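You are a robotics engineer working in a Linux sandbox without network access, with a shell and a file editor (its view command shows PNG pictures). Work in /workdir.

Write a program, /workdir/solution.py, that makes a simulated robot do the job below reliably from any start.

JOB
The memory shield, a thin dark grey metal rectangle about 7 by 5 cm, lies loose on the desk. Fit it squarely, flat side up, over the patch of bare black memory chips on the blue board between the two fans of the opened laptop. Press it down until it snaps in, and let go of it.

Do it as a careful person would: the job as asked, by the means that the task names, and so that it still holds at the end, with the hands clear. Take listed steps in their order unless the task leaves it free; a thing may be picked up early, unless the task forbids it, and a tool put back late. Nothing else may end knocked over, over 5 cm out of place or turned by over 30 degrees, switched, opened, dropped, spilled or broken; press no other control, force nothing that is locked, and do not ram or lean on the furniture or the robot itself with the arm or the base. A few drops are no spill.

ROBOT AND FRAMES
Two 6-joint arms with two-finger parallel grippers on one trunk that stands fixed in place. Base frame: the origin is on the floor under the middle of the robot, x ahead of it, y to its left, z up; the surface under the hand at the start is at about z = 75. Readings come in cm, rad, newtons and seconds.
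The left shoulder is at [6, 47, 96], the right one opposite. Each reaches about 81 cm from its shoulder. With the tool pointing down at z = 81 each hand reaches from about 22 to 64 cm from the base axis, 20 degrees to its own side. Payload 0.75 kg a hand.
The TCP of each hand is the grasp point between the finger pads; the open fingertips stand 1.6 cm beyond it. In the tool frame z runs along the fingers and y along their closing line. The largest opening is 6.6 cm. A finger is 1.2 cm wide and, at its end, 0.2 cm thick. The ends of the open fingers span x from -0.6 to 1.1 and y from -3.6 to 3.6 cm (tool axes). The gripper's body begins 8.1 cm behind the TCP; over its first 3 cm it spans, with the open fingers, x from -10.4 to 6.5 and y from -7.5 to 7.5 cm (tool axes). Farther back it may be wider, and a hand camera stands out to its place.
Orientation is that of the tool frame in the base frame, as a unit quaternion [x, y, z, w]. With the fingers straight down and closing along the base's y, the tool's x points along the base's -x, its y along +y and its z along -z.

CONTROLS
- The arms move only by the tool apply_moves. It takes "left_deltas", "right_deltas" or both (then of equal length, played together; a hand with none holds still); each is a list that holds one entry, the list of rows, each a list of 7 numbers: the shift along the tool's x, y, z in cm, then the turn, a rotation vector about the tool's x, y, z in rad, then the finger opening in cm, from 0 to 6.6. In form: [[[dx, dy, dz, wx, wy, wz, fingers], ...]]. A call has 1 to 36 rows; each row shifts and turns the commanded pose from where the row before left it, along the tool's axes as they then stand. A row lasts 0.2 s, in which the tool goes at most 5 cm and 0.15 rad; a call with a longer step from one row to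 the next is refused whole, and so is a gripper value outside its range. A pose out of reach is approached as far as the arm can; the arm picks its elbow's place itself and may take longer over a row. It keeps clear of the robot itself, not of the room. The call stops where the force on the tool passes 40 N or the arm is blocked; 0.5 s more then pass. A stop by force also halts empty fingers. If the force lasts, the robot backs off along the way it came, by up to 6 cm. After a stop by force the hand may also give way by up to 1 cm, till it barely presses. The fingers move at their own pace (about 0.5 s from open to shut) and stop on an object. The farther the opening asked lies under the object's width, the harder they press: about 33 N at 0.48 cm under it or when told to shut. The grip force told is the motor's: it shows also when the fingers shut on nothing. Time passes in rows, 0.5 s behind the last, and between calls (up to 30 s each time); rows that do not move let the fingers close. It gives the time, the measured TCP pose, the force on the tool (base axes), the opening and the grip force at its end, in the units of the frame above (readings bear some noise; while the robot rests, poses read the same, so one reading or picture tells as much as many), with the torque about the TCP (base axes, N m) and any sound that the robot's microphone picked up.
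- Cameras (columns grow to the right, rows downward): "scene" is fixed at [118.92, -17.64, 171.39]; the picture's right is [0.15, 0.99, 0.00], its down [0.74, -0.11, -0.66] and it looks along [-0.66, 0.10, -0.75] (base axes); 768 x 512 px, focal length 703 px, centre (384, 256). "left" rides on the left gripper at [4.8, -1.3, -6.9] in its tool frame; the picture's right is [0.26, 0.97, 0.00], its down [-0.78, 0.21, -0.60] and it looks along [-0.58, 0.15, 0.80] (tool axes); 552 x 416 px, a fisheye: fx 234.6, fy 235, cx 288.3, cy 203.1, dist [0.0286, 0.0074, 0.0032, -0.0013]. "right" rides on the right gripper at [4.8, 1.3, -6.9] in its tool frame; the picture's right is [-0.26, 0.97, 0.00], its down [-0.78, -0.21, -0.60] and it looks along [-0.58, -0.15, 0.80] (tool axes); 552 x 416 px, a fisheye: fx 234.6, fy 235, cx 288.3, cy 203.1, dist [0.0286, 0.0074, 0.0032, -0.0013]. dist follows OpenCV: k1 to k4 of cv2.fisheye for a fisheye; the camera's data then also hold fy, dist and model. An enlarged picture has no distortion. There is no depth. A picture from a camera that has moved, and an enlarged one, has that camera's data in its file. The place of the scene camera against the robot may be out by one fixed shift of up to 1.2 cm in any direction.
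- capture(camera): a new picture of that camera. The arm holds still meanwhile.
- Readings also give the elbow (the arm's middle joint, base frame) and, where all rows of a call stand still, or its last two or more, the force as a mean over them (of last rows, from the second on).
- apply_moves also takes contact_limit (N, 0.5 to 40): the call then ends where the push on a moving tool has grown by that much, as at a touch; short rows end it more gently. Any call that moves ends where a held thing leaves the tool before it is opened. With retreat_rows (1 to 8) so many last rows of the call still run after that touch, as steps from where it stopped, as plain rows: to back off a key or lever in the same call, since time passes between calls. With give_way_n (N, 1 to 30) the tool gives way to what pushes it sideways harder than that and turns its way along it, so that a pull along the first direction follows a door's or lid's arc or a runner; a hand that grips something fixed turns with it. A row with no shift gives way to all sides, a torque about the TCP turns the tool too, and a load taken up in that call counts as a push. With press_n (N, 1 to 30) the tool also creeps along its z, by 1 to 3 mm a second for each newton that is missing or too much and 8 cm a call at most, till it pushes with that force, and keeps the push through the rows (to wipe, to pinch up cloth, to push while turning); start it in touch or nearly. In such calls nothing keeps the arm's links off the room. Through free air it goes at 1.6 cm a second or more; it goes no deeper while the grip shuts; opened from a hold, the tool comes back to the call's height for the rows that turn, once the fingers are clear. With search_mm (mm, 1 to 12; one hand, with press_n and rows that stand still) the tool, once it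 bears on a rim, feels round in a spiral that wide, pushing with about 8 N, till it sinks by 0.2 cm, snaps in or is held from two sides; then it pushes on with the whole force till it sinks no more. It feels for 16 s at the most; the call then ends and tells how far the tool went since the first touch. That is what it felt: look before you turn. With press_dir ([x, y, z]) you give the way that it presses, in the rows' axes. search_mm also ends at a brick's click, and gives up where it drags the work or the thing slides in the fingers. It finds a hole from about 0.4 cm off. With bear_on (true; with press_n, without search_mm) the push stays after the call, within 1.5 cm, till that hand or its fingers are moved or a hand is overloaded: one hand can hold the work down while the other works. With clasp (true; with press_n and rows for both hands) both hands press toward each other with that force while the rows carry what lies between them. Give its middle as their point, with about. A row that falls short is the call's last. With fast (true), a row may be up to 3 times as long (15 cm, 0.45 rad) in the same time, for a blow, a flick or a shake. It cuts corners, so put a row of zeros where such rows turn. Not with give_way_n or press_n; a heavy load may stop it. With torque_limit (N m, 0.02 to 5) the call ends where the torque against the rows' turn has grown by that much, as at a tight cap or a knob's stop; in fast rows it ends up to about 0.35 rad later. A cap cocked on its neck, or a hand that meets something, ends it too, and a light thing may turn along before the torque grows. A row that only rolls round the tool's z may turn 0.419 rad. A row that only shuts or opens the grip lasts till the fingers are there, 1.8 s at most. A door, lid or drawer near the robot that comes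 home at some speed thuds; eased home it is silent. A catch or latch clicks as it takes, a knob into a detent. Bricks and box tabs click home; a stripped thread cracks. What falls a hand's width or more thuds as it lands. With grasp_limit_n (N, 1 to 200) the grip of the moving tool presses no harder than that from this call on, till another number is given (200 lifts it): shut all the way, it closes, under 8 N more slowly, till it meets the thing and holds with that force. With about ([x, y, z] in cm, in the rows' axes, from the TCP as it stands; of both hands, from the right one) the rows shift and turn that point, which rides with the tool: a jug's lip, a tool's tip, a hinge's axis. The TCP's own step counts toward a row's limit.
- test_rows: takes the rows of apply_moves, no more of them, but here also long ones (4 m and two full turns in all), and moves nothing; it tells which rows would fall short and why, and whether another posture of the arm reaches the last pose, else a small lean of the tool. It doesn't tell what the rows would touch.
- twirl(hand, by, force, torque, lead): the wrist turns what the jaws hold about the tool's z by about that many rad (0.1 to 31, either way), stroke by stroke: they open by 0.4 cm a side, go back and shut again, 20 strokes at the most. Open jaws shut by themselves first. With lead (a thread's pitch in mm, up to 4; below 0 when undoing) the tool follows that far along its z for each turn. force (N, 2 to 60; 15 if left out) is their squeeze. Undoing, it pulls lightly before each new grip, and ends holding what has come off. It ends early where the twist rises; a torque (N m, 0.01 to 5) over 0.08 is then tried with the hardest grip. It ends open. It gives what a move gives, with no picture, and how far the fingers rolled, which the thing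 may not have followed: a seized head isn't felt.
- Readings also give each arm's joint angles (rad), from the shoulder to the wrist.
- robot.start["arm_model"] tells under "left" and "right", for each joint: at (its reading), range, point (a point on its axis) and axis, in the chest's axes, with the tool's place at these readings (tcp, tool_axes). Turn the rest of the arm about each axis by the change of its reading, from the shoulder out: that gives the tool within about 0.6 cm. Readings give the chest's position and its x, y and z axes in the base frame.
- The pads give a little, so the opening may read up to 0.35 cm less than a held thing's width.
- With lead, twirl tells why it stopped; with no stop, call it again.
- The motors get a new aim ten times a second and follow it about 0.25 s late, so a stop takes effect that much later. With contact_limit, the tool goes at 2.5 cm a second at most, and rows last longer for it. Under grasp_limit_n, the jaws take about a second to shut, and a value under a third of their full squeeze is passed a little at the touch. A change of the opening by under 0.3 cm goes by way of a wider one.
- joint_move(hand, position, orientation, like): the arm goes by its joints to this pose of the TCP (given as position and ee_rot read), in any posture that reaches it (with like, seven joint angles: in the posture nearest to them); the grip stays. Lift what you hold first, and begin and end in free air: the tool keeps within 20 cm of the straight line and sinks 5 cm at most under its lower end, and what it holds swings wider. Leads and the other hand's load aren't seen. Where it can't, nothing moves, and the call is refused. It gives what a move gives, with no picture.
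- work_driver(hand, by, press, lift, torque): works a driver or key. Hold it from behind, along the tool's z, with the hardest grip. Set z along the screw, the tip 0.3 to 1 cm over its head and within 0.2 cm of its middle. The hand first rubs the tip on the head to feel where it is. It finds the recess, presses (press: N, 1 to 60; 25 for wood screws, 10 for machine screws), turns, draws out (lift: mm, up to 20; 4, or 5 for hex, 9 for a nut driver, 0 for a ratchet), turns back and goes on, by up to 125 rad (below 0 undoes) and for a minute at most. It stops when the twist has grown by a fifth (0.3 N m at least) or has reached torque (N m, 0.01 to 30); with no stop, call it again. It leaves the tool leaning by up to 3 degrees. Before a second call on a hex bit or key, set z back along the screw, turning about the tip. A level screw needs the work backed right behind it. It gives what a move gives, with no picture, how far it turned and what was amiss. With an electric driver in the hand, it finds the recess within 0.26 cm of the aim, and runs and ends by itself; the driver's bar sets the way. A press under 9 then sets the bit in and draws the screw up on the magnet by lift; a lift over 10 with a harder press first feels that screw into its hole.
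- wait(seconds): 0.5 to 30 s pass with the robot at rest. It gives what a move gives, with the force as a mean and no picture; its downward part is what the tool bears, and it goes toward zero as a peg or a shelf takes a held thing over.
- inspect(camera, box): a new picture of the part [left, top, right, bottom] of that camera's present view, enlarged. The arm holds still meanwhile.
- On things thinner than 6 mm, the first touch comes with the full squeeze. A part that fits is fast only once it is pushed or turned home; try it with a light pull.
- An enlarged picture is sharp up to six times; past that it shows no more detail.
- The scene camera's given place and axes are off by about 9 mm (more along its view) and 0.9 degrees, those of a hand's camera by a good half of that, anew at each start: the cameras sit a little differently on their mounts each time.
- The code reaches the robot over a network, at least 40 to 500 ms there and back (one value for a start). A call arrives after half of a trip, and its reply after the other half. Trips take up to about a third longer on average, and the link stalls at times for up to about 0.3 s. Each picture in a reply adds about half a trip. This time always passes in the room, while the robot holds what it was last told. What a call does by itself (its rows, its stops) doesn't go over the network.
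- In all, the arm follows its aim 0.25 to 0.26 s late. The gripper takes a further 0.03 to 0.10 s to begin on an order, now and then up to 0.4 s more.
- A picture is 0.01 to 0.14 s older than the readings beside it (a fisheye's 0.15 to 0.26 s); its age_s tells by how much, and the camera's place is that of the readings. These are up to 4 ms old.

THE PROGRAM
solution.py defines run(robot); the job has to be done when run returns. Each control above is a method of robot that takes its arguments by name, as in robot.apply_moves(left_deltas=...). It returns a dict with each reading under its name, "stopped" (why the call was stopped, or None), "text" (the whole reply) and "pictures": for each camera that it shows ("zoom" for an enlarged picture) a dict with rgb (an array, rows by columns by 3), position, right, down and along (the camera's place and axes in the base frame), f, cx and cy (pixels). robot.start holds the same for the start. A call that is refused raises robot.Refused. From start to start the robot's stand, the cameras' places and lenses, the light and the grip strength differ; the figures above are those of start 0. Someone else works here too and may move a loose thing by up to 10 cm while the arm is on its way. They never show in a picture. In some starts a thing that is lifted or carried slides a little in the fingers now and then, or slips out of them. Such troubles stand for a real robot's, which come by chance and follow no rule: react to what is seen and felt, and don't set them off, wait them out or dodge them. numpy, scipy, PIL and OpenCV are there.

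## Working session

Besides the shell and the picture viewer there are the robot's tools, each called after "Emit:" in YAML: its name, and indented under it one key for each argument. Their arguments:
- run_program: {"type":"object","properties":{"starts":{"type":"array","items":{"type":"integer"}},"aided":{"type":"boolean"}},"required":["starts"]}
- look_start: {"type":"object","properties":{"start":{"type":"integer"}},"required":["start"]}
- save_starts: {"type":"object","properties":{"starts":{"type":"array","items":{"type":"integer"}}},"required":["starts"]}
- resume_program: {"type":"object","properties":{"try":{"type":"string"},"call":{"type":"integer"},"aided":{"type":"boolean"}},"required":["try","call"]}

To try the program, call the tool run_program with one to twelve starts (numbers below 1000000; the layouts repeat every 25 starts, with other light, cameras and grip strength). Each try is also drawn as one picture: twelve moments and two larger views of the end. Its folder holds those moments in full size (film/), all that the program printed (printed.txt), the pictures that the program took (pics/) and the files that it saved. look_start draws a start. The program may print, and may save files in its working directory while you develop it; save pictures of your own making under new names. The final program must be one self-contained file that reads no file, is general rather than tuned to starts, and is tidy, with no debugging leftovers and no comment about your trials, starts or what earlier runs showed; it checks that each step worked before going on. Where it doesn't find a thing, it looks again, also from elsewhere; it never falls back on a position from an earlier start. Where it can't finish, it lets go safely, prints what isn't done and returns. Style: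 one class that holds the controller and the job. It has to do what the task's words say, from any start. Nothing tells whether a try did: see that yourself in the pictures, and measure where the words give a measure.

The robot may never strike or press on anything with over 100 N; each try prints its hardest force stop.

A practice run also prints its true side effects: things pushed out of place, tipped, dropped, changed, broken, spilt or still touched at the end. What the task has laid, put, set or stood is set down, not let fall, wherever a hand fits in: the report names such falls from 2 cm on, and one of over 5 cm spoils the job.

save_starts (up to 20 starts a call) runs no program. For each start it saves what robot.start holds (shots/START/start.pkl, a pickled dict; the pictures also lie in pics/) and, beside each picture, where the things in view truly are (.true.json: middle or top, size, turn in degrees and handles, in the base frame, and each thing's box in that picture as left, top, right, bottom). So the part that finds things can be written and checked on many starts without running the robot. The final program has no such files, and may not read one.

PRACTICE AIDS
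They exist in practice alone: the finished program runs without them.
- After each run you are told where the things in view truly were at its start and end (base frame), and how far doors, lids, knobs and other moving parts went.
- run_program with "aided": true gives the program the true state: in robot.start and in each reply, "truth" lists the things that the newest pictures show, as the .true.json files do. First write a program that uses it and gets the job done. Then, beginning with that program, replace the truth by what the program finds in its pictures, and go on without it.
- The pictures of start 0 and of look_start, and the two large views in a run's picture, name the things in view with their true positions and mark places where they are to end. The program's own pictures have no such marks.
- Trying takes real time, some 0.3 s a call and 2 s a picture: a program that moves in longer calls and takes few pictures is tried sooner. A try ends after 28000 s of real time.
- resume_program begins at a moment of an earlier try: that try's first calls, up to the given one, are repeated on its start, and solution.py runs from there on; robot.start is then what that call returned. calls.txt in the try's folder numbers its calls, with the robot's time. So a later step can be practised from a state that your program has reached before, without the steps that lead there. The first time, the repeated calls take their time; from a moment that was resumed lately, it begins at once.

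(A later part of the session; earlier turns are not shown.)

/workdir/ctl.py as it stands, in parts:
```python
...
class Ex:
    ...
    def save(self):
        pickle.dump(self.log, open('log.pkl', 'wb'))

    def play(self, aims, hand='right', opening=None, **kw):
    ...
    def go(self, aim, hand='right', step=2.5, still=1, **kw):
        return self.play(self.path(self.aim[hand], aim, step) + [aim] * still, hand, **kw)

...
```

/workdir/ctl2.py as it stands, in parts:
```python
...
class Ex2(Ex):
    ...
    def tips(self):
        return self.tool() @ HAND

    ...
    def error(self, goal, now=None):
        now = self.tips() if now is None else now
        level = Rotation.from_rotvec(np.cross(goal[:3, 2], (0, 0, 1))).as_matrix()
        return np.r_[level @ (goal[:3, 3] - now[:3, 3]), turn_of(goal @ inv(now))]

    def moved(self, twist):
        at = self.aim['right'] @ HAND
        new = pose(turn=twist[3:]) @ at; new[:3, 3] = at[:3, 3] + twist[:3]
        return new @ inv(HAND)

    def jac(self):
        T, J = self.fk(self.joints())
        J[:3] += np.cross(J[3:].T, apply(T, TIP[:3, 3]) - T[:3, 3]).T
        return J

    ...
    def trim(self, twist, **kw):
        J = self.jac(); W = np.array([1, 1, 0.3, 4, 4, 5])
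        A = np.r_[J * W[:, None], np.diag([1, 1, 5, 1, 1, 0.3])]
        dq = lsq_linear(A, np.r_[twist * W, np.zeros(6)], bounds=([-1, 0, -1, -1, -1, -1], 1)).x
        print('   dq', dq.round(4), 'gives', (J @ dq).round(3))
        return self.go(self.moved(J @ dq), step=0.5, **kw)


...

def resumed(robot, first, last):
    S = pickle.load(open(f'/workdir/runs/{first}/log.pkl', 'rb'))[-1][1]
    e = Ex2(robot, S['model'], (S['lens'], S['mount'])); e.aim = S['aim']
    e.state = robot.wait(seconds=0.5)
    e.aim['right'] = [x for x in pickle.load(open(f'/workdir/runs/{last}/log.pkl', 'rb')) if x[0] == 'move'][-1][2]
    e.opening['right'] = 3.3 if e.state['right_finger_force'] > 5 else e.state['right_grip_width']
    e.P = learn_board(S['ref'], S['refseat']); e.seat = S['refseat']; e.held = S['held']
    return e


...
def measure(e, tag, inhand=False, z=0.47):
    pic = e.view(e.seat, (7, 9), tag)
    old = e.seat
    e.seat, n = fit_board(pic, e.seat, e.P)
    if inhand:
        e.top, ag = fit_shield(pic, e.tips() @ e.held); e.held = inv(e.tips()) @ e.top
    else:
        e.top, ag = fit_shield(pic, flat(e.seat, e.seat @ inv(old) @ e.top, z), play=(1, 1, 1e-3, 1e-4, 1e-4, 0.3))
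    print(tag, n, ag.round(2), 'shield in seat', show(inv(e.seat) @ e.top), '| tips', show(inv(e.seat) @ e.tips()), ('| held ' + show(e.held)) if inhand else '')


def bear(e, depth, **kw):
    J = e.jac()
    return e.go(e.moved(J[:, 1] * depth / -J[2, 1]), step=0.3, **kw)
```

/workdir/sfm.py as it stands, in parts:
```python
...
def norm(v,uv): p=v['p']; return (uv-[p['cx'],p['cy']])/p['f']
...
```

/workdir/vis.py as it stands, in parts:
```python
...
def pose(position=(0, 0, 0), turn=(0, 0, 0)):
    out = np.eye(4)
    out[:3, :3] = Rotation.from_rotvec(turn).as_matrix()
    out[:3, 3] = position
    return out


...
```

Emit:
resume_program:
  try: "010_start2"
  call: 65

```text
start 2: the program ran to its end; ended at 113 s after 39 calls; force stops 0; side effects: none; picture: runs/012_start2/film.png
truly, at the start (base frame, cm): opened laptop middle [51.9, -2.0, 76.1], turned 90.0 degrees; left laptop fan middle [45.1, -10.8, 76.4], turned to -0.0 degrees (shut 0.0, open 360.0); wireless card middle [49.1, -11.7, 76.2], turned 90.0 degrees; right laptop fan middle [45.0, 10.7, 76.4], turned to -0.0 degrees (shut 0.0, open 360.0); memory shield middle [35.0, -2.0, 75.2], turned -90.0 degrees; laptop battery middle [39.7, -39.4, 75.3], turned -166.0 degrees; opened laptop's lid middle [52.0, -2.0, 75.2], turned to -0.0 degrees (shut 0.0, open 130.0); drive's plug middle [44.7, -47.1, 75.4], turned -180.0 degrees; touchpad module middle [58.8, -0.1, 76.0], turned 90.0 degrees; drive lead middle [55.1, -47.2, 75.4]; adapter's barrel plug middle [50.3, -53.1, 78.5], turned 0.0 degrees; USB cable middle [58.7, -47.2, 76.8]; grey parts tray middle [69.4, -34.5, 75.9], turned -90.0 degrees
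truly, at the end (base frame, cm): opened laptop middle [51.6, -2.1, 76.1], turned 90.0 degrees; memory shield middle [43.3, -1.5, 76.3], turned -90.0 degrees; left laptop fan middle [44.9, -10.9, 76.4], turned to 0.0 degrees (shut 0.0, open 360.0); opened laptop's lid middle [51.7, -2.1, 75.2], turned to -0.0 degrees (shut 0.0, open 130.0); wireless card middle [48.8, -11.8, 76.2], turned 90.0 degrees; tiny screw middle [55.0, -4.5, 75.9], turned 90.0 degrees; right laptop fan middle [44.6, 10.6, 76.4], turned to 0.0 degrees (shut 0.0, open 360.0); tiny screw middle [54.9, 4.2, 75.9], turned 90.0 degrees; touchpad module middle [58.5, -0.1, 76.0], turned 90.0 degrees; laptop battery middle [39.7, -39.4, 75.3], turned -166.0 degrees; grey parts tray middle [69.4, -34.5, 75.9], turned -90.0 degrees; tweezers leaf middle [84.7, 4.2, 75.4], turned to -0.0 degrees (shut 0.0, open 4.0)
truly, parts that move: left laptop fan turns from 0 (shut) to 360 (open) degrees: -0 at the start, -0 to -0 on the way, 0 at the end; right laptop fan turns from 0 (shut) to 360 (open) degrees: -0 at the start, -0 to -0 on the way, 0 at the end; opened laptop's lid turns from 0 (shut) to 130 (open) degrees: -0 at the start, -0 to -0 on the way, -0 at the end; tweezers leaf turns from 0 (shut) to 4 (open) degrees: -0 at the start, -0 to -0 on the way, -0 at the end
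43.92, -1.6, 78.34] F [16.7, 18.7, 16.7] w 2.44 0.0 
drag 51 [0.53 0.7  0.97 0.8 ] shield in seat [0.646 0.056 0.467] [ 0.01 -0.   -1.56] | tips [0.622 0.037 0.416] [ 0.35 -0.06 -1.89] 
  move right lag [-0.77 -0.68 -0.92] at [43.94, -1.59, 78.34] F [17.7, 20.3, 16.9] w 2.44 0.0 
drag 55 [0.4  0.3  0.7  0.87] shield in seat [0.165 0.097 0.468] [ 0.    0.   -0.95] | tips [0.639 0.042 0.439] [ 0.52 -0.21 -1.89] 
  move right lag [-0.85 -0.72 -0.92] at [43.93, -1.6, 78.34] F [19.5, 22.4, 15.7] w 2.44 0.1 
drag 53 [0.2  0.43 0.7  0.93] shield in seat [0.208 0.085 0.468] [ 0.01  0.   -0.89] | tips [0.646 0.047 0.45 ] [ 0.46 -0.3  -1.83] 
  move right lag [-0.9  -0.71 -0.92] at [43.89, -1.64, 78.34] F [19.1, 21.6, 14.6] w 2.44 0.0 
drag 50 [0.53 0.7  1.   0.83] shield in seat [0.617 0.043 0.467] [ 0.01 -0.   -1.18] | tips [0.607 0.005 0.431] [ 0.71 -0.44 -1.55] 
  move right lag [-0.95 -0.69 -0.93] at [43.84, -1.66, 78.35] F [19.7, 21.3, 15.0] w 2.45 0.2 
drag 50 [0.6  0.67 1.   0.6 ] shield in seat [0.564 0.006 0.467] [ 0.01 -0.   -0.77] | tips [ 0.543 -0.001  0.441] [ 0.61 -0.61 -0.97] 
  move right lag [-1.   -0.65 -0.94] at [43.79, -1.7, 78.36] F [-11.4, -14.7, 13.4] w 2.45 0.0 
drag 49 [0.6  0.73 1.   0.53] shield in seat [ 0.527 -0.026  0.467] [ 0.01 -0.   -0.79] | tips [ 0.492 -0.034  0.446] [ 0.65 -0.7  -0.97] 
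  move right lag [-1.03 -0.57 -0.91] at [43.72, -1.77, 78.33] F [-13.4, -16.0, 14.7] w 2.45 0.0 
drag 51 [0.57 0.63 1.   0.33] shield in seat [ 0.44  -0.111  0.467] [ 0.01  0.   -0.54] | tips [ 0.425 -0.123  0.416] [ 0.32 -0.19 -0.97] 
  move right lag [-1.07 -0.52 -0.91] at [43.67, -1.79, 78.33] F [4.3, 2.6, 16.4] w 2.45 0.0 
drag 50 [0.57 0.7  1.   0.37] shield in seat [ 0.377 -0.132  0.467] [ 0.01 -0.   -0.65] | tips [ 0.364 -0.182  0.404] [ 0.21 -0.24 -0.94] 
  move right lag [-1.12 -0.5  -0.93] at [43.63, -1.77, 78.35] F [18.7, 19.2, 16.0] w 2.45 0.1 
drag 49 [0.57 0.67 1.   0.3 ] shield in seat [ 0.359 -0.111  0.467] [ 0.01 -0.   -0.51] | tips [ 0.316 -0.144  0.438] [ 0.45 -0.34 -0.69] 
  move right lag [-1.17 -0.45 -0.93] at [43.59, -1.78, 78.35] F [19.8, 19.6, 15.9] w 2.45 0.0 
drag 47 [0.47 0.63 1.   0.3 ] shield in seat [ 0.308 -0.117  0.467] [ 0.01 -0.   -0.29] | tips [ 0.293 -0.161  0.452] [ 0.44 -0.25 -0.37] 
  move right lag [0.51 0.49 3.73] at [41.91, -2.72, 80.69] F [-1.2, -1.7, -8.2] w 2.46 0.1 
up 50 [0.83 1.   1.   0.47] shield in seat [-0.037 -0.369  0.469] [ 0.   -0.   -0.22] | tips [-1.504 -1.205  2.738] [-3.68  3.36 -0.12]
```

```bash
cd /workdir && cat runs/012_start2/printed.txt | cut -c1-220 | head -30
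```

```text
a 54 [0.83 1.   1.   0.63] shield in seat [ 0.452 -0.129  0.469] [ 0.01  0.   -1.86] | tips [-0.241 -0.511  0.925] [-2.03  0.65 -0.94] 
  move right lag [0.46 0.66 3.82] at [43.07, -2.01, 80.81] F [0.0, 0.3, -7.8] w 2.46 0.0 
  move right lag [0.14 0.28 1.83] at [43.39, -1.63, 79.3] F [14.0, 16.0, 1.4] w 2.46 0.1 
b 49 [0.6  0.83 1.   0.67] shield in seat [ 0.456 -0.127  0.469] [ 0.01 -0.   -1.81] | tips [0.116 0.002 1.408] [-0.28 -0.56 -0.97] 
   dq [-0.009  0.006 -0.001  0.01  -0.008  0.004] gives [ 0.33  -0.151 -0.339  0.008  0.006 -0.015]
  move right lag [0.08 0.01 1.26] at [43.78, -1.53, 79.52] F [8.5, 10.5, 3.7] w 2.46 0.2 
c 47 [0.57 0.87 1.   0.73] shield in seat [ 0.459 -0.129  0.468] [ 0.01  0.   -1.91] | tips [0.489 0.106 1.648] [ 0.57 -0.6  -1.45] 
   dq [-0.003  0.017 -0.     0.002 -0.004  0.004] gives [-0.044 -0.234 -0.977 -0.008  0.01  -0.007]
  move right lag [0.09 0.03 1.3 ] at [43.74, -1.77, 78.51] F [-24.1, -26.2, 1.9] w 2.46 0.0 
c 51 [0.47 0.7  1.   0.57] shield in seat [ 0.474 -0.131  0.467] [ 0.01  0.   -1.66] | tips [ 0.436 -0.143  0.583] [ 0.12  0.06 -1.71] 
  move right lag [-0.03 -0.12  0.84] at [43.74, -1.75, 78.37] F [-0.4, 0.2, 6.3] w 2.45 0.1 
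push 52 [0.57 0.73 1.   0.53] shield in seat [ 0.485 -0.112  0.467] [ 0.01  0.   -1.65] | tips [ 0.441 -0.147  0.459] [ 0.23  0.11 -1.88] 
  move right lag [-0.18 -0.29  0.26] at [43.77, -1.72, 78.36] F [-20.9, -23.9, 8.9] w 2.45 0.1 
push 52 [0.6  0.7  1.   0.57] shield in seat [ 0.508 -0.089  0.467] [ 0.01  0.   -1.69] | tips [ 0.475 -0.115  0.454] [ 0.08 -0.   -1.98] 
  move right lag [-0.34 -0.44 -0.32] at [43.82, -1.7, 78.34] F [1.6, 2.8, 14.3] w 2.44 0.1 
push 50 [0.13 0.1  0.93 0.57] shield in seat [ 0.101 -0.029  0.467] [ 0.01  0.   -1.82] | tips [ 0.508 -0.095  0.436] [ 0.07 -0.03 -1.99] 
  move right lag [-0.52 -0.64 -0.92] at [43.88, -1.63, 78.34] F [3.7, 4.9, 16.5] w 2.44 0.0 
push 52 [0.6  0.73 1.   0.6 ] shield in seat [0.595 0.012 0.467] [ 0.01 -0.   -1.64] | tips [ 0.56  -0.024  0.441] [ 0.21  0.16 -2.  ] 
  move right lag [-0.66 -0.67 -0.92] at [43.92, -1.6, 78.34] F [16.7, 18.7, 16.7] w 2.44 0.0 
drag 51 [0.53 0.7  0.97 0.8 ] shield in seat [0.646 0.056 0.467] [ 0.01 -0.   -1.56] | tips [0.622 0.037 0.416] [ 0.35 -0.06 -1.89] 
  move right lag [-0.77 -0.68 -0.92] at [43.94, -1.59, 78.34] F [17.7, 20.3, 16.9] w 2.44 0.0 
drag 55 [0.4  0.3  0.7  0.87] shield in seat [0.165 0.097 0.468] [ 0.    0.   -0.95] | tips [0.639 0.042 0.439] [ 0.52 -0.21 -1.89] 
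  move right lag [-0.85 -0.72 -0.92] at [43.93, -1.6, 78.34] F [19.5, 22.4, 15.7] w 2.44 0.1 
drag 53 [0.2  0.43 0.7  0.93] shield in seat [0.208 0.085 0.468] [ 0.01  0.   -0.89] | tips [0.646 0.047 0.45 ] [ 0.46 -0.3  -1.83] 
  move right lag [-0.9  -0.71 -0.92] at [43.89, -1.64, 78.34] F [19.1, 21.6, 14.6] w 2.44 0.0 
drag 50 [0.53 0.7  1.   0.83] shield in seat [0.617 0.043 0.467] [ 0.01 -0.   -1.18] | tips [0.607 0.005 0.431] [ 0.71 -0.44 -1.55] 
  move right lag [-0.95 -0.69 -0.93] at [43.84, -1.66, 78.35] F [19.7, 21.3, 15.0] w 2.45 0.2 
drag 50 [0.6  0.67 1.   0.6 ] shield in seat [0.564 0.006 0.467] [ 0.01 -0.   -0.77] | tips [ 0.543 -0.001  0.441] [ 0.61 -0.61 -0.97] 
  move right lag [-1.   -0.65 -0.94] at [43.79, -1.7, 78.36] F [-11.4, -14.7, 13.4] w 2.45 0.0 
drag 49 [0.6  0.73 1.   0.53] shield in seat [ 0.527 -0.026  0.467] [ 0.01 -0.   -0.79] | tips [ 0.492 -0.034  0.446] [ 0.65 -0.7  -0.97] 
```

```bash
cd /workdir && python3 - <<'E'
import pickle
L=pickle.load(open('runs/012_start2/log.pkl','rb'))
print([x for x in L if x[0]=='move'][-2][1]['text'])
print([x for x in L if x[0]=='move'][-2][1].keys())
E
cat > r4.py <<'E'

def run(robot):
    e = resumed(robot, '009_start2', '009_start2')
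    e.top = e.tips() @ e.held
    measure(e, 'a', True)
    for h in (2.2, 1.5, 1.2, 1.1):
        e.trim(e.error(e.seat @ pose((0.03, 0, h)), e.top)); measure(e, f'h{h}', True)
    e.play([e.aim['right']] * 3, opening=4.6); measure(e, 'open')
    J = e.jac(); e.go(e.moved(-J[:, 1] * 0.065))
    e.play([e.aim['right']] * 2, opening=2.4); measure(e, 'up')
    e.go(e.moved(J[:, 1] * 0.055)); measure(e, 'down')
    for h in (0.6, 0.2):
        e.trim(e.error(e.top @ pose((0, 0, h)))); measure(e, 'c')
    for k in range(7):
        bear(e, 0.6); measure(e, 'push')
        if 'click' in e.state['text']: break
    J = e.jac(); e.go(e.moved(-J[:, 1] * 0.14)); measure(e, 'up')
    e.save()
E
cat vis.py ctl.py ctl2.py r4.py > solution.py
```

```text
time_s: 109.9
left_position: [29.97, 28.1, 102.1]
left_ee_rot: [0.0, 1.0, 0.004, -0.003]
left_force: [0.6, 0.0, -0.7]
left_torque: [0.0, 0.01, 0.0]
left_grip_width: 6.57
left_finger_force: 0.0
left_joint angles: [0.67, -0.162, 0.0, 1.883, -0.003, 1.431, 0.668]
left_elbow: [6.81, 46.35, 126.44]
right_position: [43.59, -1.78, 78.35]
right_ee_rot: [0.729, 0.685, -0.007, -0.022]
right_force: [19.8, 19.6, 15.9]
right_torque: [-0.17, 0.04, -0.03]
right_grip_width: 2.45
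right_finger_force: 0.0
right_joint angles: [0.862, 1.112, 0.0, 0.651, 0.045, 1.389, 2.485]
right_elbow: [25.03, -24.92, 104.09]
right joints allow a turn about the tool's z of: [0.524, -5.411]
chest position: [-0.03, 0.0, 96.0]
chest axes: [[1.0, 0.0, 0.0002], [0.0, 1.0, 0.0], [-0.0002, 0.0, 1.0]]
dict_keys(['stopped', 'text', 'time_s', 'left_position', 'left_ee_rot', 'left_force', 'left_torque', 'left_grip_width', 'left_finger_force', 'left_joint angles', 'left_elbow', 'right_position', 'right_ee_rot', 'right_force', 'right_torque', 'right_grip_width', 'right_finger_force', 'right_joint angles', 'right_elbow', "right joints allow a turn about the tool's z of", 'chest position', 'chest axes', 'pictures'])
```

Emit:
resume_program:
  try: "009_start2"
  call: 39

```text
start 2: the program ran to its end; ended at 83 s after 37 calls; force stops 0; side effects: none; picture: runs/013_start2/film.png
truly, at the start (base frame, cm): opened laptop middle [51.9, -2.0, 76.1], turned 90.0 degrees; left laptop fan middle [45.1, -10.8, 76.4], turned to -0.0 degrees (shut 0.0, open 360.0); wireless card middle [49.1, -11.7, 76.2], turned 90.0 degrees; right laptop fan middle [45.0, 10.7, 76.4], turned to -0.0 degrees (shut 0.0, open 360.0); memory shield middle [35.0, -2.0, 75.2], turned -90.0 degrees; laptop battery middle [39.7, -39.4, 75.3], turned -166.0 degrees; opened laptop's lid middle [52.0, -2.0, 75.2], turned to -0.0 degrees (shut 0.0, open 130.0); drive's plug middle [44.7, -47.1, 75.4], turned -180.0 degrees; touchpad module middle [58.8, -0.1, 76.0], turned 90.0 degrees; drive lead middle [55.1, -47.2, 75.4]; adapter's barrel plug middle [50.3, -53.1, 78.5], turned 0.0 degrees; USB cable middle [58.7, -47.2, 76.8]; grey parts tray middle [69.4, -34.5, 75.9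], turned -90.0 degrees
truly, at the end (base frame, cm): opened laptop middle [51.7, -2.0, 76.1], turned 90.0 degrees; memory shield middle [44.2, -0.8, 76.3], turned -91.0 degrees; opened laptop's lid middle [51.8, -2.0, 75.2], turned to -0.0 degrees (shut 0.0, open 130.0); left laptop fan middle [45.0, -10.8, 76.4], turned to -0.0 degrees (shut 0.0, open 360.0); tiny screw middle [55.1, -4.4, 75.9], turned 90.0 degrees; right laptop fan middle [44.8, 10.7, 76.4], turned to -0.0 degrees (shut 0.0, open 360.0); wireless card middle [48.9, -11.8, 76.2], turned 90.0 degrees; tiny screw middle [55.1, 4.3, 75.9], turned 90.0 degrees; touchpad module middle [58.6, -0.1, 76.0], turned 90.0 degrees; tiny screw middle [62.2, -4.4, 75.9], turned 90.0 degrees; laptop battery middle [39.7, -39.4, 75.3], turned -166.0 degrees; tweezers leaf middle [84.7, 4.2, 75.4], turned to -0.0 degrees (shut 0.0, open 4.0); grey parts tray middle [69.4, -34.5, 75.9], turned -90.0 degrees
truly, parts that move: left laptop fan turns from 0 (shut) to 360 (open) degrees: -0 at the start, -0 to -0 on the way, -0 at the end; right laptop fan turns from 0 (shut) to 360 (open) degrees: -0 at the start, -0 to -0 on the way, -0 at the end; opened laptop's lid turns from 0 (shut) to 130 (open) degrees: -0 at the start, -0 to -0 on the way, -0 at the end; tweezers leaf turns from 0 (shut) to 4 (open) degrees: -0 at the start, -0 to -0 on the way, -0 at the end
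 -0.47] 
   dq [-0.009  0.007 -0.002  0.009  0.014 -0.007] gives [-0.002 -0.491 -0.372 -0.009  0.019 -0.002]
  move right lag [ 0.08 -0.05  1.01] at [43.69, -1.59, 78.59] F [-11.0, -12.7, 2.9] w 2.44 0.0 
c 49 [0.57 0.77 1.   0.63] shield in seat [ 0.462 -0.048  0.468] [ 0.01  0.   -0.63] | tips [ 0.247 -0.04   0.673] [ 0.44 -0.46 -0.63] 
   dq [-0.004  0.002 -0.003  0.002 -0.003 -0.004] gives [ 0.207 -0.029 -0.01   0.004 -0.001 -0.   ]
  move right lag [0.25 0.   1.2 ] at [43.72, -1.68, 78.39] F [-17.6, -18.7, 3.2] w 2.44 0.1 
c 48 [0.5  0.73 1.   0.7 ] shield in seat [ 0.467 -0.048  0.468] [ 0.01 -0.   -0.66] | tips [ 0.245 -0.144  0.481] [ 0.07 -0.23 -0.62] 
  move right lag [ 0.01 -0.17  0.65] at [43.85, -1.64, 78.35] F [-12.2, -13.5, 6.2] w 2.47 0.1 
push 49 [0.63 0.7  1.   0.67] shield in seat [ 0.49  -0.039  0.467] [ 0.01  0.   -0.54] | tips [ 0.402 -0.073  0.453] [ 0.51 -0.43 -0.67] 
  move right lag [-0.14 -0.34  0.07] at [43.88, -1.61, 78.33] F [0.6, 0.4, 10.8] w 2.47 0.9 
push 48 [0.6  0.67 1.   0.7 ] shield in seat [ 0.515 -0.012  0.467] [ 0.01 -0.   -0.65] | tips [ 0.425 -0.05   0.44 ] [ 0.48 -0.38 -0.68] 
  move right lag [-0.33 -0.5  -0.53] at [43.96, -1.58, 78.33] F [-17.3, -19.9, 12.5] w 2.47 0.0 
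push 49 [0.57 0.63 1.   0.67] shield in seat [0.561 0.035 0.467] [ 0.01 -0.   -0.66] | tips [ 0.497 -0.029  0.446] [ 0.65 -0.35 -0.52] 
  move right lag [-0.5  -0.69 -1.09] at [44.01, -1.53, 78.3] F [12.6, 15.3, 19.5] w 2.47 0.7 
push 50 [0.27 0.5  1.   0.67] shield in seat [0.179 0.077 0.467] [ 0.01  0.   -0.79] | tips [0.539 0.013 0.417] [ 0.82 -0.53 -0.69] 
  move right lag [-0.64 -0.87 -1.72] at [44.04, -1.48, 78.33] F [-18.2, -20.7, 19.9] w 2.47 0.9 
push 52 [0.57 0.7  1.   0.83] shield in seat [0.658 0.114 0.467] [ 0.01  0.   -0.58] | tips [0.574 0.022 0.432] [ 0.6  -0.32 -0.56] 
  move right lag [-0.81 -1.05 -2.31] at [44.09, -1.44, 78.32] F [-19.2, -21.9, 23.2] w 2.47 0.0 
push 54 [0.6 0.8 1.  0.5] shield in seat [0.699 0.16  0.467] [ 0.01 -0.   -0.46] | tips [0.639 0.098 0.411] [ 0.75 -0.34 -0.54] 
  move right lag [-0.98 -1.22 -2.88] at [44.14, -1.4, 78.29] F [-2.4, -3.3, 28.1] w 2.47 0.4 
push 55 [0.57 0.67 0.93 0.7 ] shield in seat [0.74  0.204 0.467] [ 0.01 -0.   -0.46] | tips [0.682 0.135 0.386] [ 0.82 -0.19 -0.55] 
  move right lag [0.42 0.46 3.92] at [44.37, -1.21, 79.81] F [-3.5, -4.5, -8.0] w 2.47 0.1 
up 52 [0.6  0.7  1.   0.93] shield in seat [0.726 0.169 0.47 ] [ 0.   0.  -0.7] | tips [0.938 0.38  1.9  ] [ 1.76 -0.97 -0.53]
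```

```bash
cd /workdir && cat runs/013_start2/printed.txt | cut -c1-220 | head -26
```

```text
a 29 [0.97 0.8  1.   0.1 ] shield in seat [0.368 0.366 3.367] [ 0.58  0.45 -0.26] | tips [0.294 0.594 2.802] [ 1.62 -1.92 -0.34] | held [ 0.094 -0.211  0.568] [-1.05  2.36  0.06]
   dq [ 0.005  0.017  0.004 -0.012  0.004  0.001] gives [-0.349 -0.332 -1.15  -0.026  0.007  0.006]
  move right lag [-0.13 -0.03  1.14] at [43.85, -1.26, 79.68] F [-11.7, -14.1, 2.6] w 3.86 32.7 
h2.2 37 [1.   0.93 1.   0.47] shield in seat [0.286 0.046 2.381] [-0.34 -0.15  0.1 ] | tips [0.239 0.272 1.799] [ 0.58 -1.74 -0.17] | held [ 0.065 -0.22   0.583] [-0.92  1.59  0.27]
   dq [ 0.001  0.013  0.003  0.005 -0.006  0.002] gives [-0.252 -0.022 -0.871 -0.004  0.011 -0.002]
  move right lag [-0.09 -0.05  0.86] at [43.58, -1.25, 79.09] F [3.5, 3.8, 5.0] w 3.86 32.4 
h1.5 41 [1.   1.   0.97 0.87] shield in seat [-0.012  0.05   1.775] [-0.55  0.06  0.01] | tips [-0.051  0.279  1.223] [ 0.43 -1.16 -0.24] | held [ 0.051 -0.225  0.554] [-0.98  1.22  0.26]
   dq [-0.003  0.009  0.002  0.005 -0.009 -0.003] gives [ 0.043 -0.047 -0.568  0.002  0.004 -0.   ]
  move right lag [0.03 0.   0.98] at [43.51, -1.36, 78.4] F [-12.8, -14.3, 4.8] w 3.86 32.4 
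h1.2 50 [0.9 1.  1.  1. ] shield in seat [-0.06  -0.065  1.089] [-0.6   0.33  0.25] | tips [-0.118  0.13   0.496] [ 0.11 -0.96 -0.17] | held [ 0.068 -0.193  0.592] [-0.71  1.29  0.42]
   dq [-0.001  0.    -0.     0.001 -0.005  0.003] gives [ 0.097  0.062  0.003  0.005 -0.002 -0.005]
  move right lag [0.07 0.08 1.02] at [43.56, -1.38, 78.36] F [-20.0, -24.1, 4.9] w 3.86 32.0 
h1.1 47 [0.97 1.   0.97 1.  ] shield in seat [-0.003 -0.062  1.053] [-0.52  0.36  0.15] | tips [-0.075  0.114  0.441] [ 0.1  -0.88 -0.23] | held [ 0.082 -0.174  0.611] [-0.62  1.23  0.39]
  move right lag [-0.21  0.1   1.19] at [43.84, -1.4, 78.19] F [-7.3, -9.1, 3.2] w 4.54 0.0 
open 61 [1.   1.   1.   0.73] shield in seat [ 0.467 -0.039  0.468] [ 0.01  0.   -0.64] | tips [0.418 0.16  0.268] [ 0.27 -1.22 -0.46] 
  move right lag [0.46 0.74 3.86] at [43.91, -1.16, 79.37] F [0.7, 0.1, -7.4] w 4.55 0.1 
  move right lag [0.33 0.63 3.41] at [44.04, -1.05, 79.82] F [5.4, 5.1, -5.2] w 2.44 0.0 
up 49 [0.47 0.77 1.   1.  ] shield in seat [ 0.46  -0.044  0.47 ] [ 0.    0.   -0.64] | tips [0.646 0.554 1.943] [ 1.5  -2.03 -0.48] 
  move right lag [-0.12 -0.02  0.66] at [43.86, -1.14, 79.31] F [5.2, 5.8, 5.3] w 2.44 0.0 
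down 49 [0.6  0.73 1.   0.8 ] shield in seat [ 0.46  -0.043  0.469] [ 0.    0.   -0.64] | tips [0.426 0.439 1.434] [ 1.19 -1.57 -0.47] 
   dq [-0.009  0.007 -0.002  0.009  0.014 -0.007] gives [-0.002 -0.491 -0.372 -0.009  0.019 -0.002]
  move right lag [ 0.08 -0.05  1.01] at [43.69, -1.59, 78.59] F [-11.0, -12.7, 2.9] w 2.44 0.0 
c 49 [0.57 0.77 1.   0.63] shield in seat [ 0.462 -0.048  0.468] [ 0.01  0.   -0.63] | tips [ 0.247 -0.04   0.673] [ 0.44 -0.46 -0.63] 
   dq [-0.004  0.002 -0.003  0.002 -0.003 -0.004] gives [ 0.207 -0.029 -0.01   0.004 -0.001 -0.   ]
  move right lag [0.25 0.   1.2 ] at [43.72, -1.68, 78.39] F [-17.6, -18.7, 3.2] w 2.44 0.1 
c 48 [0.5  0.73 1.   0.7 ] shield in seat [ 0.467 -0.048  0.468] [ 0.01 -0.   -0.66] | tips [ 0.245 -0.144  0.481] [ 0.07 -0.23 -0.62] 
```

```bash
cd /workdir && cat runs/013_start2/calls.txt | sed -n 39,66p | tr '\n' ';'; python3 - <<'E'
import pickle,cv2,numpy as np
L=pickle.load(open('runs/013_start2/log.pkl','rb'))
print([x[0] for x in L])
ims=[list(r['pictures'].values())[0]['rgb'] for t,r,_ in L if t in('h1.1','open','c')]
cv2.imwrite('v/a.png',np.hstack([ims[0],ims[1],ims[3]])[...,::-1])
E
```

```text
39 39.9 s inspect;40 41.2 s wait;41 41.5 s inspect;42 44.0 s apply_moves;43 44.1 s inspect;44 46.4 s apply_moves;45 46.5 s inspect;46 48.7 s apply_moves;47 48.8 s inspect;48 51.0 s apply_moves;49 51.1 s inspect;50 53.6 s apply_moves;51 53.7 s inspect;52 56.0 s apply_moves;53 57.0 s apply_moves;54 57.1 s inspect;55 59.4 s apply_moves;56 59.6 s inspect;57 61.9 s apply_moves;58 62.0 s inspect;59 63.8 s apply_moves;60 63.9 s inspect;61 66.1 s apply_moves;62 66.2 s inspect;63 68.4 s apply_moves;64 68.5 s inspect;65 70.7 s apply_moves;66 70.8 s inspect;['a', 'move', 'h2.2', 'move', 'h1.5', 'move', 'h1.2', 'move', 'h1.1',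 'move', 'open', 'move', 'move', 'up', 'move', 'down', 'move', 'c', 'move', 'c', 'move', 'push', 'move', 'push', 'move', 'push', 'move', 'push', 'move', 'push', 'move', 'push', 'move', 'push', 'move', 'up']
```

View /workdir/v/a.png

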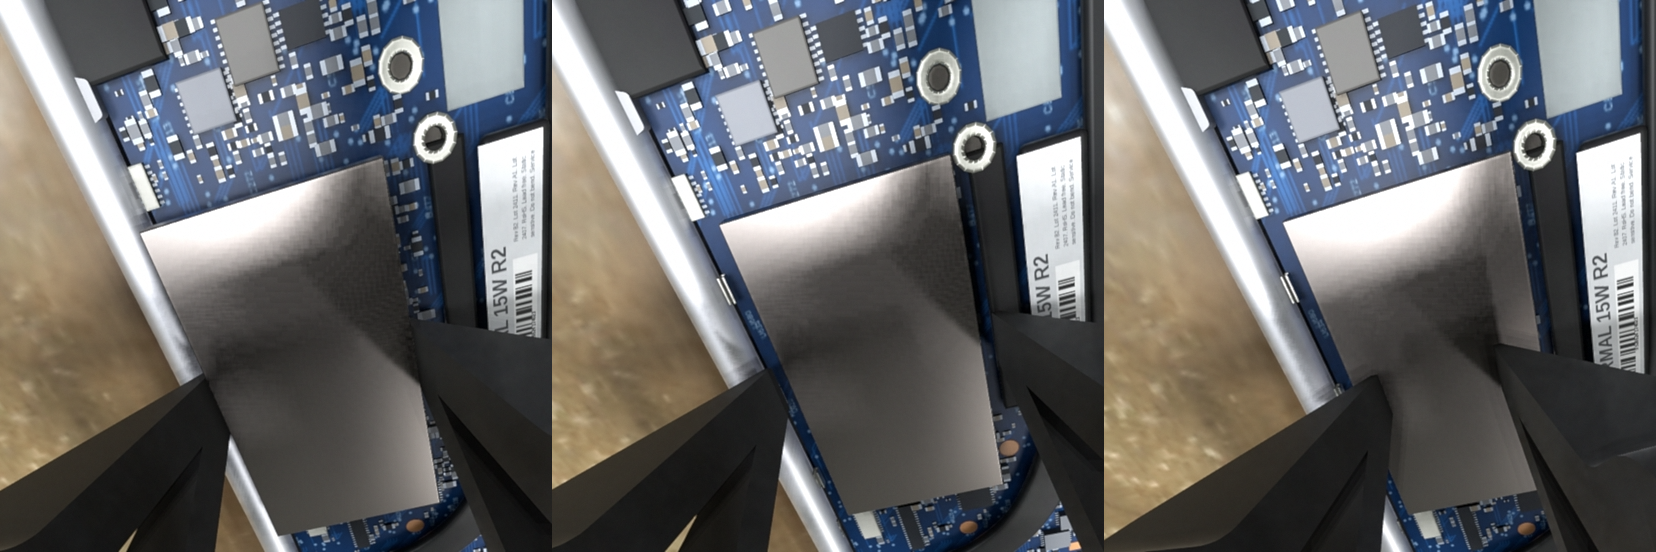

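```bash
cd /workdir && sed -i 's/def resumed(robot, first, last):/def resumed(robot, first, last, idx=-1):/; s/if x\[0\] == .move.\]\[-1\]\[2\]/if x[0] == "move"][idx][2]/; s/, z), play=(1, 1, 1e-3/, z), (0.25, 0.12), play=(1, 1, 1e-3/' ctl2.py && grep -n "idx\|0.25" ctl2.py; cat > r5.py <<'E'

def run(robot):
    e = resumed(robot, '009_start2', '013_start2', 9)
    e.top = e.seat @ pose((0.467, -0.048, 0.47))
    measure(e, 'a')
    bear(e, 0.4); measure(e, 'touch')
    for k in range(9):
        err = e.error(e.seat @ pose((0, 0, 0.47)), e.top); err[2:5] = 0
        if np.linalg.norm(err[:2]) < 0.05: break
        err *= min(1, 0.2 / np.linalg.norm(err[:2]))
        e.go(e.moved(err)); measure(e, 'drag')
    for k in range(6):
        err = e.error(e.seat @ pose((0, 0, 0.47)), e.top); err[2:5] = 0
        J = e.jac()
        e.go(e.moved(err + J[:, 1] * 0.6 / -J[2, 1] + np.array([-0.04, -0.04, 0, 0, 0, 0])), step=0.3); measure(e, 'push')
        if 'click' in e.state['text']: break
    J = e.jac(); e.go(e.moved(-J[:, 1] * 0.14)); measure(e, 'up')
    e.save()
E
cat vis.py ctl.py ctl2.py r5.py > solution.py
```

```text
66:def resumed(robot, first, last, idx=-1):
70:    e.aim['right'] = [x for x in pickle.load(open(f'/workdir/runs/{last}/log.pkl', 'rb')) if x[0] == "move"][idx][2]
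88:        e.top, ag = fit_shield(pic, flat(e.seat, e.seat @ inv(old) @ e.top, z), (0.25, 0.12), play=(1, 1, 1e-3, 1e-4, 1e-4, 0.3))
```

Emit:
resume_program:
  try: "013_start2"
  call: 60

```text
start 2: the program ran to its end; ended at 104 s after 36 calls; force stops 1, the hardest at 40 N; side effects: none; picture: runs/014_start2/film.png
truly, at the start (base frame, cm): opened laptop middle [51.9, -2.0, 76.1], turned 90.0 degrees; left laptop fan middle [45.1, -10.8, 76.4], turned to -0.0 degrees (shut 0.0, open 360.0); wireless card middle [49.1, -11.7, 76.2], turned 90.0 degrees; right laptop fan middle [45.0, 10.7, 76.4], turned to -0.0 degrees (shut 0.0, open 360.0); memory shield middle [35.0, -2.0, 75.2], turned -90.0 degrees; laptop battery middle [39.7, -39.4, 75.3], turned -166.0 degrees; opened laptop's lid middle [52.0, -2.0, 75.2], turned to -0.0 degrees (shut 0.0, open 130.0); drive's plug middle [44.7, -47.1, 75.4], turned -180.0 degrees; touchpad module middle [58.8, -0.1, 76.0], turned 90.0 degrees; drive lead middle [55.1, -47.2, 75.4]; adapter's barrel plug middle [50.3, -53.1, 78.5], turned 0.0 degrees; USB cable middle [58.7, -47.2, 76.8]; grey parts tray middle [69.4, -34.5, 75.9], turned -90.0 degrees
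truly, at the end (base frame, cm): opened laptop middle [51.6, -2.1, 76.1], turned 90.0 degrees; memory shield middle [43.4, -1.1, 76.3], turned -90.0 degrees; opened laptop's lid middle [51.7, -2.1, 75.2], turned to -0.0 degrees (shut 0.0, open 130.0); right laptop fan middle [44.6, 10.6, 76.4], turned to 0.0 degrees (shut 0.0, open 360.0); tiny screw middle [55.0, 4.3, 75.9], turned 90.0 degrees; left laptop fan middle [44.9, -10.9, 76.4], turned to 0.0 degrees (shut 0.0, open 360.0); wireless card middle [48.8, -11.8, 76.2], turned 90.0 degrees; touchpad module middle [58.5, -0.1, 76.0], turned 90.0 degrees; screwdriver's swivel cap middle [75.0, 0.7, 75.9], turned to -0.0 degrees (shut 0.0, open 360.0); precision screwdriver middle [75.0, -6.5, 75.9], turned -90.0 degrees; tweezers leaf middle [84.7, 4.2, 75.4], turned to -0.0 degrees (shut 0.0, open 4.0); laptop battery middle [39.7, -39.4, 75.3], turned -166.0 degrees; grey parts tray middle [69.4, -34.5, 75.9], turned -90.0 degrees
truly, parts that move: left laptop fan turns from 0 (shut) to 360 (open) degrees: -0 at the start, -0 to -0 on the way, 0 at the end; right laptop fan turns from 0 (shut) to 360 (open) degrees: -0 at the start, -0 to -0 on the way, 0 at the end; opened laptop's lid turns from 0 (shut) to 130 (open) degrees: -0 at the start, -0 to -0 on the way, -0 at the end; tweezers leaf turns from 0 (shut) to 4 (open) degrees: -0 at the start, -0 to -0 on the way, -0 at the end; screwdriver's swivel cap turns from 0 (shut) to 360 (open) degrees: -0 at the start, -0 to -0 on the way, -0 at the end
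78.35] F [22.4, 22.2, 7.8] w 2.4 0.1 
drag 49 [0.57 0.77 1.   0.57] shield in seat [ 0.35  -0.106  0.468] [ 0.   -0.   -0.32] | tips [ 0.202 -0.11   0.427] [ 0.77 -0.85 -0.56] 
  move right lag [-1.05  0.3   0.84] at [43.41, -1.67, 78.35] F [23.9, 22.1, 7.8] w 2.39 0.0 
drag 48 [0.6  0.7  1.   0.47] shield in seat [ 0.259 -0.098  0.468] [ 0.   -0.   -0.07] | tips [ 0.093 -0.091  0.425] [ 0.55 -0.96 -0.48] 
  move right lag [-1.    0.29  0.81] at [43.18, -1.57, 78.38] F [19.0, 18.9, 7.2] w 2.41 0.0 ['heard: snap']
drag 50 [0.43 0.83 1.   0.8 ] shield in seat [0.011 0.009 0.469] [ 0.   -0.   -0.02] | tips [-0.157  0.009  0.463] [ 0.58 -1.04 -0.12] 
  move right lag [-1.14  0.1   0.22] at [43.15, -1.57, 78.38] F [22.0, 21.4, 9.6] w 2.39 0.1 
push 49 [0.43 0.73 1.   0.8 ] shield in seat [0.012 0.006 0.469] [ 0.   -0.    0.04] | tips [-0.178  0.035  0.473] [ 0.76 -1.1  -0.09] 
  move right lag [-1.3  -0.08 -0.38] at [43.14, -1.57, 78.38] F [3.6, -1.2, 10.4] w 2.37 0.1 
push 49 [0.43 0.73 1.   0.77] shield in seat [0.009 0.006 0.469] [ 0.   -0.   -0.01] | tips [-0.184  0.035  0.475] [ 0.92 -1.17 -0.17] 
  move right lag [-1.44 -0.25 -0.96] at [43.12, -1.58, 78.36] F [-8.6, -15.2, 12.8] w 2.36 0.0 
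push 52 [0.53 0.8  1.   0.77] shield in seat [0.013 0.006 0.469] [ 0.   -0.    0.06] | tips [-0.21   0.032  0.462] [ 0.92 -1.2  -0.42] 
  move right lag [-1.6  -0.44 -1.54] at [43.11, -1.58, 78.35] F [-8.5, -15.3, 16.2] w 2.35 0.0 
push 50 [0.47 0.8  1.   0.83] shield in seat [0.007 0.007 0.469] [ 0.   -0.    0.01] | tips [-0.225  0.024  0.451] [ 0.94 -1.24 -0.43] 
  move right lag [-1.77 -0.62 -2.14] at [43.12, -1.58, 78.35] F [3.1, -2.4, 21.3] w 2.36 0.1 
push 50 [0.47 0.77 1.   0.8 ] shield in seat [0.01  0.004 0.469] [ 0.   -0.    0.04] | tips [-0.207 -0.004  0.469] [ 1.1  -1.33 -0.36] 
  move right lag [0. 0. 0.] at [43.15, -1.59, 78.37] F [-9.4, -11.8, -0.2] w 2.45 0.1 ['stops so far: 1, the hardest at 40 N', 'stopped in row 4 (right hand): the force on the tool passed its limit at 40 N (the readings are from after the stop); the commanded pose is now the measured one']
push 50 [0.37 0.8  1.   0.87] shield in seat [0.01  0.005 0.469] [ 0.   -0.    0.03] | tips [-0.181  0.     0.48 ] [ 1.   -1.38 -0.34] 
  move right lag [0.13 0.17 1.85] at [44.6, 0.13, 84.72] F [19.5, 23.4, -2.2] w 2.45 0.2 ['stops so far: 1, the hardest at 40 N']
up 58 [0.87 0.57 0.8  0.4 ] shield in seat [ 0.017 -0.006  0.471] [-0.    0.    0.32] | tips [1.301 1.762 6.775] [ 5.43 -4.95 -0.33]
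```

```bash
cd /workdir && cat runs/014_start2/printed.txt | cut -c1-220 | head -16
```

```text
a 54 [0.67 0.73 1.   0.6 ] shield in seat [ 0.642 -0.13   0.468] [ 0.01  0.   -0.37] | tips [ 0.471 -0.103  0.464] [ 0.53 -0.41 -0.6 ] 
  move right lag [ 0.05 -0.08  0.83] at [43.85, -1.69, 78.36] F [-3.9, -3.7, 5.2] w 2.45 0.1 
touch 52 [0.63 0.83 1.   0.57] shield in seat [ 0.64  -0.132  0.468] [ 0.    0.   -0.36] | tips [ 0.521 -0.103  0.438] [ 0.51 -0.4  -0.8 ] 
  move right lag [-0.16 -0.03  0.84] at [43.86, -1.69, 78.35] F [7.1, 9.1, 6.8] w 2.45 0.0 
drag 52 [0.57 0.77 1.   0.53] shield in seat [ 0.656 -0.123  0.468] [ 0.    0.   -0.37] | tips [ 0.535 -0.102  0.435] [ 0.6 -0.4 -0.8] 
  move right lag [-0.37  0.01  0.85] at [43.88, -1.68, 78.34] F [19.7, 22.9, 8.1] w 2.45 0.0 
drag 51 [0.6 0.8 1.  0.6] shield in seat [ 0.668 -0.104  0.468] [ 0.    0.   -0.35] | tips [ 0.539 -0.101  0.418] [ 0.69 -0.55 -0.78] 
  move right lag [-0.54  0.04  0.85] at [43.86, -1.67, 78.34] F [21.9, 22.4, 7.5] w 2.45 0.1 
drag 51 [0.63 0.77 1.   0.5 ] shield in seat [ 0.66  -0.096  0.468] [ 0.    0.   -0.36] | tips [ 0.543 -0.067  0.434] [ 0.92 -0.65 -0.71] 
  move right lag [-0.69  0.08  0.84] at [43.81, -1.67, 78.35] F [6.8, 4.4, 5.0] w 2.45 0.0 
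drag 52 [0.6  0.77 1.   0.6 ] shield in seat [ 0.614 -0.095  0.468] [ 0.    0.   -0.53] | tips [ 0.496 -0.081  0.426] [ 0.86 -0.69 -0.94] 
  move right lag [-0.81  0.15  0.85] at [43.74, -1.69, 78.34] F [23.8, 24.0, 5.3] w 2.43 0.0 
drag 50 [0.57 0.77 1.   0.57] shield in seat [ 0.548 -0.102  0.468] [ 0.    0.   -0.49] | tips [ 0.403 -0.092  0.437] [ 0.66 -0.65 -0.75] 
  move right lag [-0.9   0.21  0.85] at [43.64, -1.71, 78.34] F [23.1, 23.6, 6.8] w 2.4 0.0 
drag 49 [0.57 0.83 1.   0.4 ] shield in seat [ 0.455 -0.113  0.468] [ 0.    0.   -0.54] | tips [ 0.344 -0.097  0.433] [ 0.74 -0.87 -0.96] 
  move right lag [-0.98  0.25  0.84] at [43.53, -1.69, 78.35] F [22.4, 22.2, 7.8] w 2.4 0.1 
```

```bash
cd /workdir && cat t_seat.py | head -30; python3 - <<'E'
import pickle
L=pickle.load(open('runs/014_start2/log.pkl','rb'))
for t,r,_ in L:
    if 'snap' in r['text']: print({k:v for k,v in r.items() if k not in('pictures',)})
print([r for t,r,_ in L if t=='drag'][0]['text'])
L=pickle.load(open('runs/007_start2/log.pkl','rb'))
import glob
for f in glob.glob('runs/00*/printed.txt'):
    for l in open(f):
        if 'reach' in l: print(l[:700]); break
import numpy as np
print(np.array([pickle.load(open(f'shots/{s}/start.pkl','rb'))['left_position'] for s in range(40)]).T.round(0))
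E
```

```text
import pickle,json,time
from vis import *
for s in range(40):
    st=pickle.load(open(f'shots/{s}/start.pkl','rb'))
    T={x['name']:x for x in json.load(open(f'shots/{s}/pics/000_scene.true.json'))['things']}
    seat=np.array(T['memory shield']['centre'][:2])+[8.68,1.02]
    out=[]
    t=time.time()
    for c in ('scene','left','right'):
        sc,P=search_seat(st['pictures'][c],(45,0),25)
        out.append(f'{c} {sc:.2f} {(P[:2,3]-seat).round(1)} {np.degrees(yaw_of(P)):.0f}'.ljust(34))
    print(s,*out,round(time.time()-t,1))
{'stopped': None, 'text': "time_s: 86.6\nleft_position: [29.95, 28.11, 102.08]\nleft_ee_rot: [0.0, 1.0, 0.004, -0.003]\nleft_force: [0.6, 0.2, 0.2]\nleft_torque: [0.01, 0.0, -0.01]\nleft_grip_width: 6.57\nleft_finger_force: 0.1\nleft_joint angles: [0.67, -0.161, 0.0, 1.883, -0.003, 1.431, 0.668]\nleft_elbow: [6.87, 46.25, 126.45]\nright_position: [43.18, -1.57, 78.38]\nright_ee_rot: [0.729, 0.685, -0.001, -0.018]\nright_force: [19.0, 18.9, 7.2]\nright_torque: [0.08, 0.02, 0.03]\nright_grip_width: 2.41\nright_finger_force: 0.0\nright_joint angles: [0.873, 1.089, 0.0, 0.693, 0.037, 1.358, 2.498]\nright_elbow: [24.87, -24.45, 104.68]\nright joints allow a turn about the tool's z of: [0.524, -5.411]\nchest position: [-0.02, 0.0, 96.0]\nchest axes: [[1.0, 0.0, 0.0001], [0.0, 1.0, 0.0], [-0.0001, 0.0, 1.0]]\nheard: snap", 'time_s': 86.6, 'left_position': [29.95, 28.11, 102.08], 'left_ee_rot': [0.0, 1.0, 0.004, -0.003], 'left_force': [0.6, 0.2, 0.2], 'left_torque': [0.01, 0.0, -0.01], 'left_grip_width': 6.57, 'left_finger_force': 0.1, 'left_joint angles': [0.67, -0.161, 0.0, 1.883, -0.003, 1.431, 0.668], 'left_elbow': [6.87, 46.25, 126.45], 'right_position': [43.18, -1.57, 78.38], 'right_ee_rot': [0.729, 0.685, -0.001, -0.018], 'right_force':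 [19.0, 18.9, 7.2], 'right_torque': [0.08, 0.02, 0.03], 'right_grip_width': 2.41, 'right_finger_force': 0.0, 'right_joint angles': [0.873, 1.089, 0.0, 0.693, 0.037, 1.358, 2.498], 'right_elbow': [24.87, -24.45, 104.68], "right joints allow a turn about the tool's z of": [0.524, -5.411], 'chest position': [-0.02, 0.0, 96.0], 'chest axes': [[1.0, 0.0, 0.0001], [0.0, 1.0, 0.0], [-0.0001, 0.0, 1.0]], 'heard': 'snap'}
1.93 times; it has an f, cx and cy of its own
right hand out of reach, approached as far as the arm can: row 8 (row 8: the arm is stretched; short by 1.6 cm and 0.0 rad)

[[ 35.  34.  33.  34.  33.  33.  33.  33.  34.  40.  34.  32.  32.  34.
   40.  41.  32.  40.  43.  34.  34.  40.  39.  38.  38.  35.  33.  34.
   35.  40.  38.  34.  34.  33.  34.  34.  39.  34.  33.  33.]
 [  7.   9.  14.  11.  12.  13.  12.  14.  10.  13.  11.  14.  15.  10.
   11.  18.  14.  12.  20.  10.  11.  13.  15.  16.  17.   8.  13.  10.
    6.  12.  18.  10.  11.  13.   8.  10.  14.  10.  12.  13.]
 [104. 101. 103. 104. 104. 100. 102. 102. 100.  95. 101. 102. 103.  98.
   95.  95. 101.  97.  96. 100.  97.  97.  97.  95.  95.  97. 100. 100.
   99.  95.  98. 102. 103.  98. 104.  99.  97. 103. 104. 102.]]
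```

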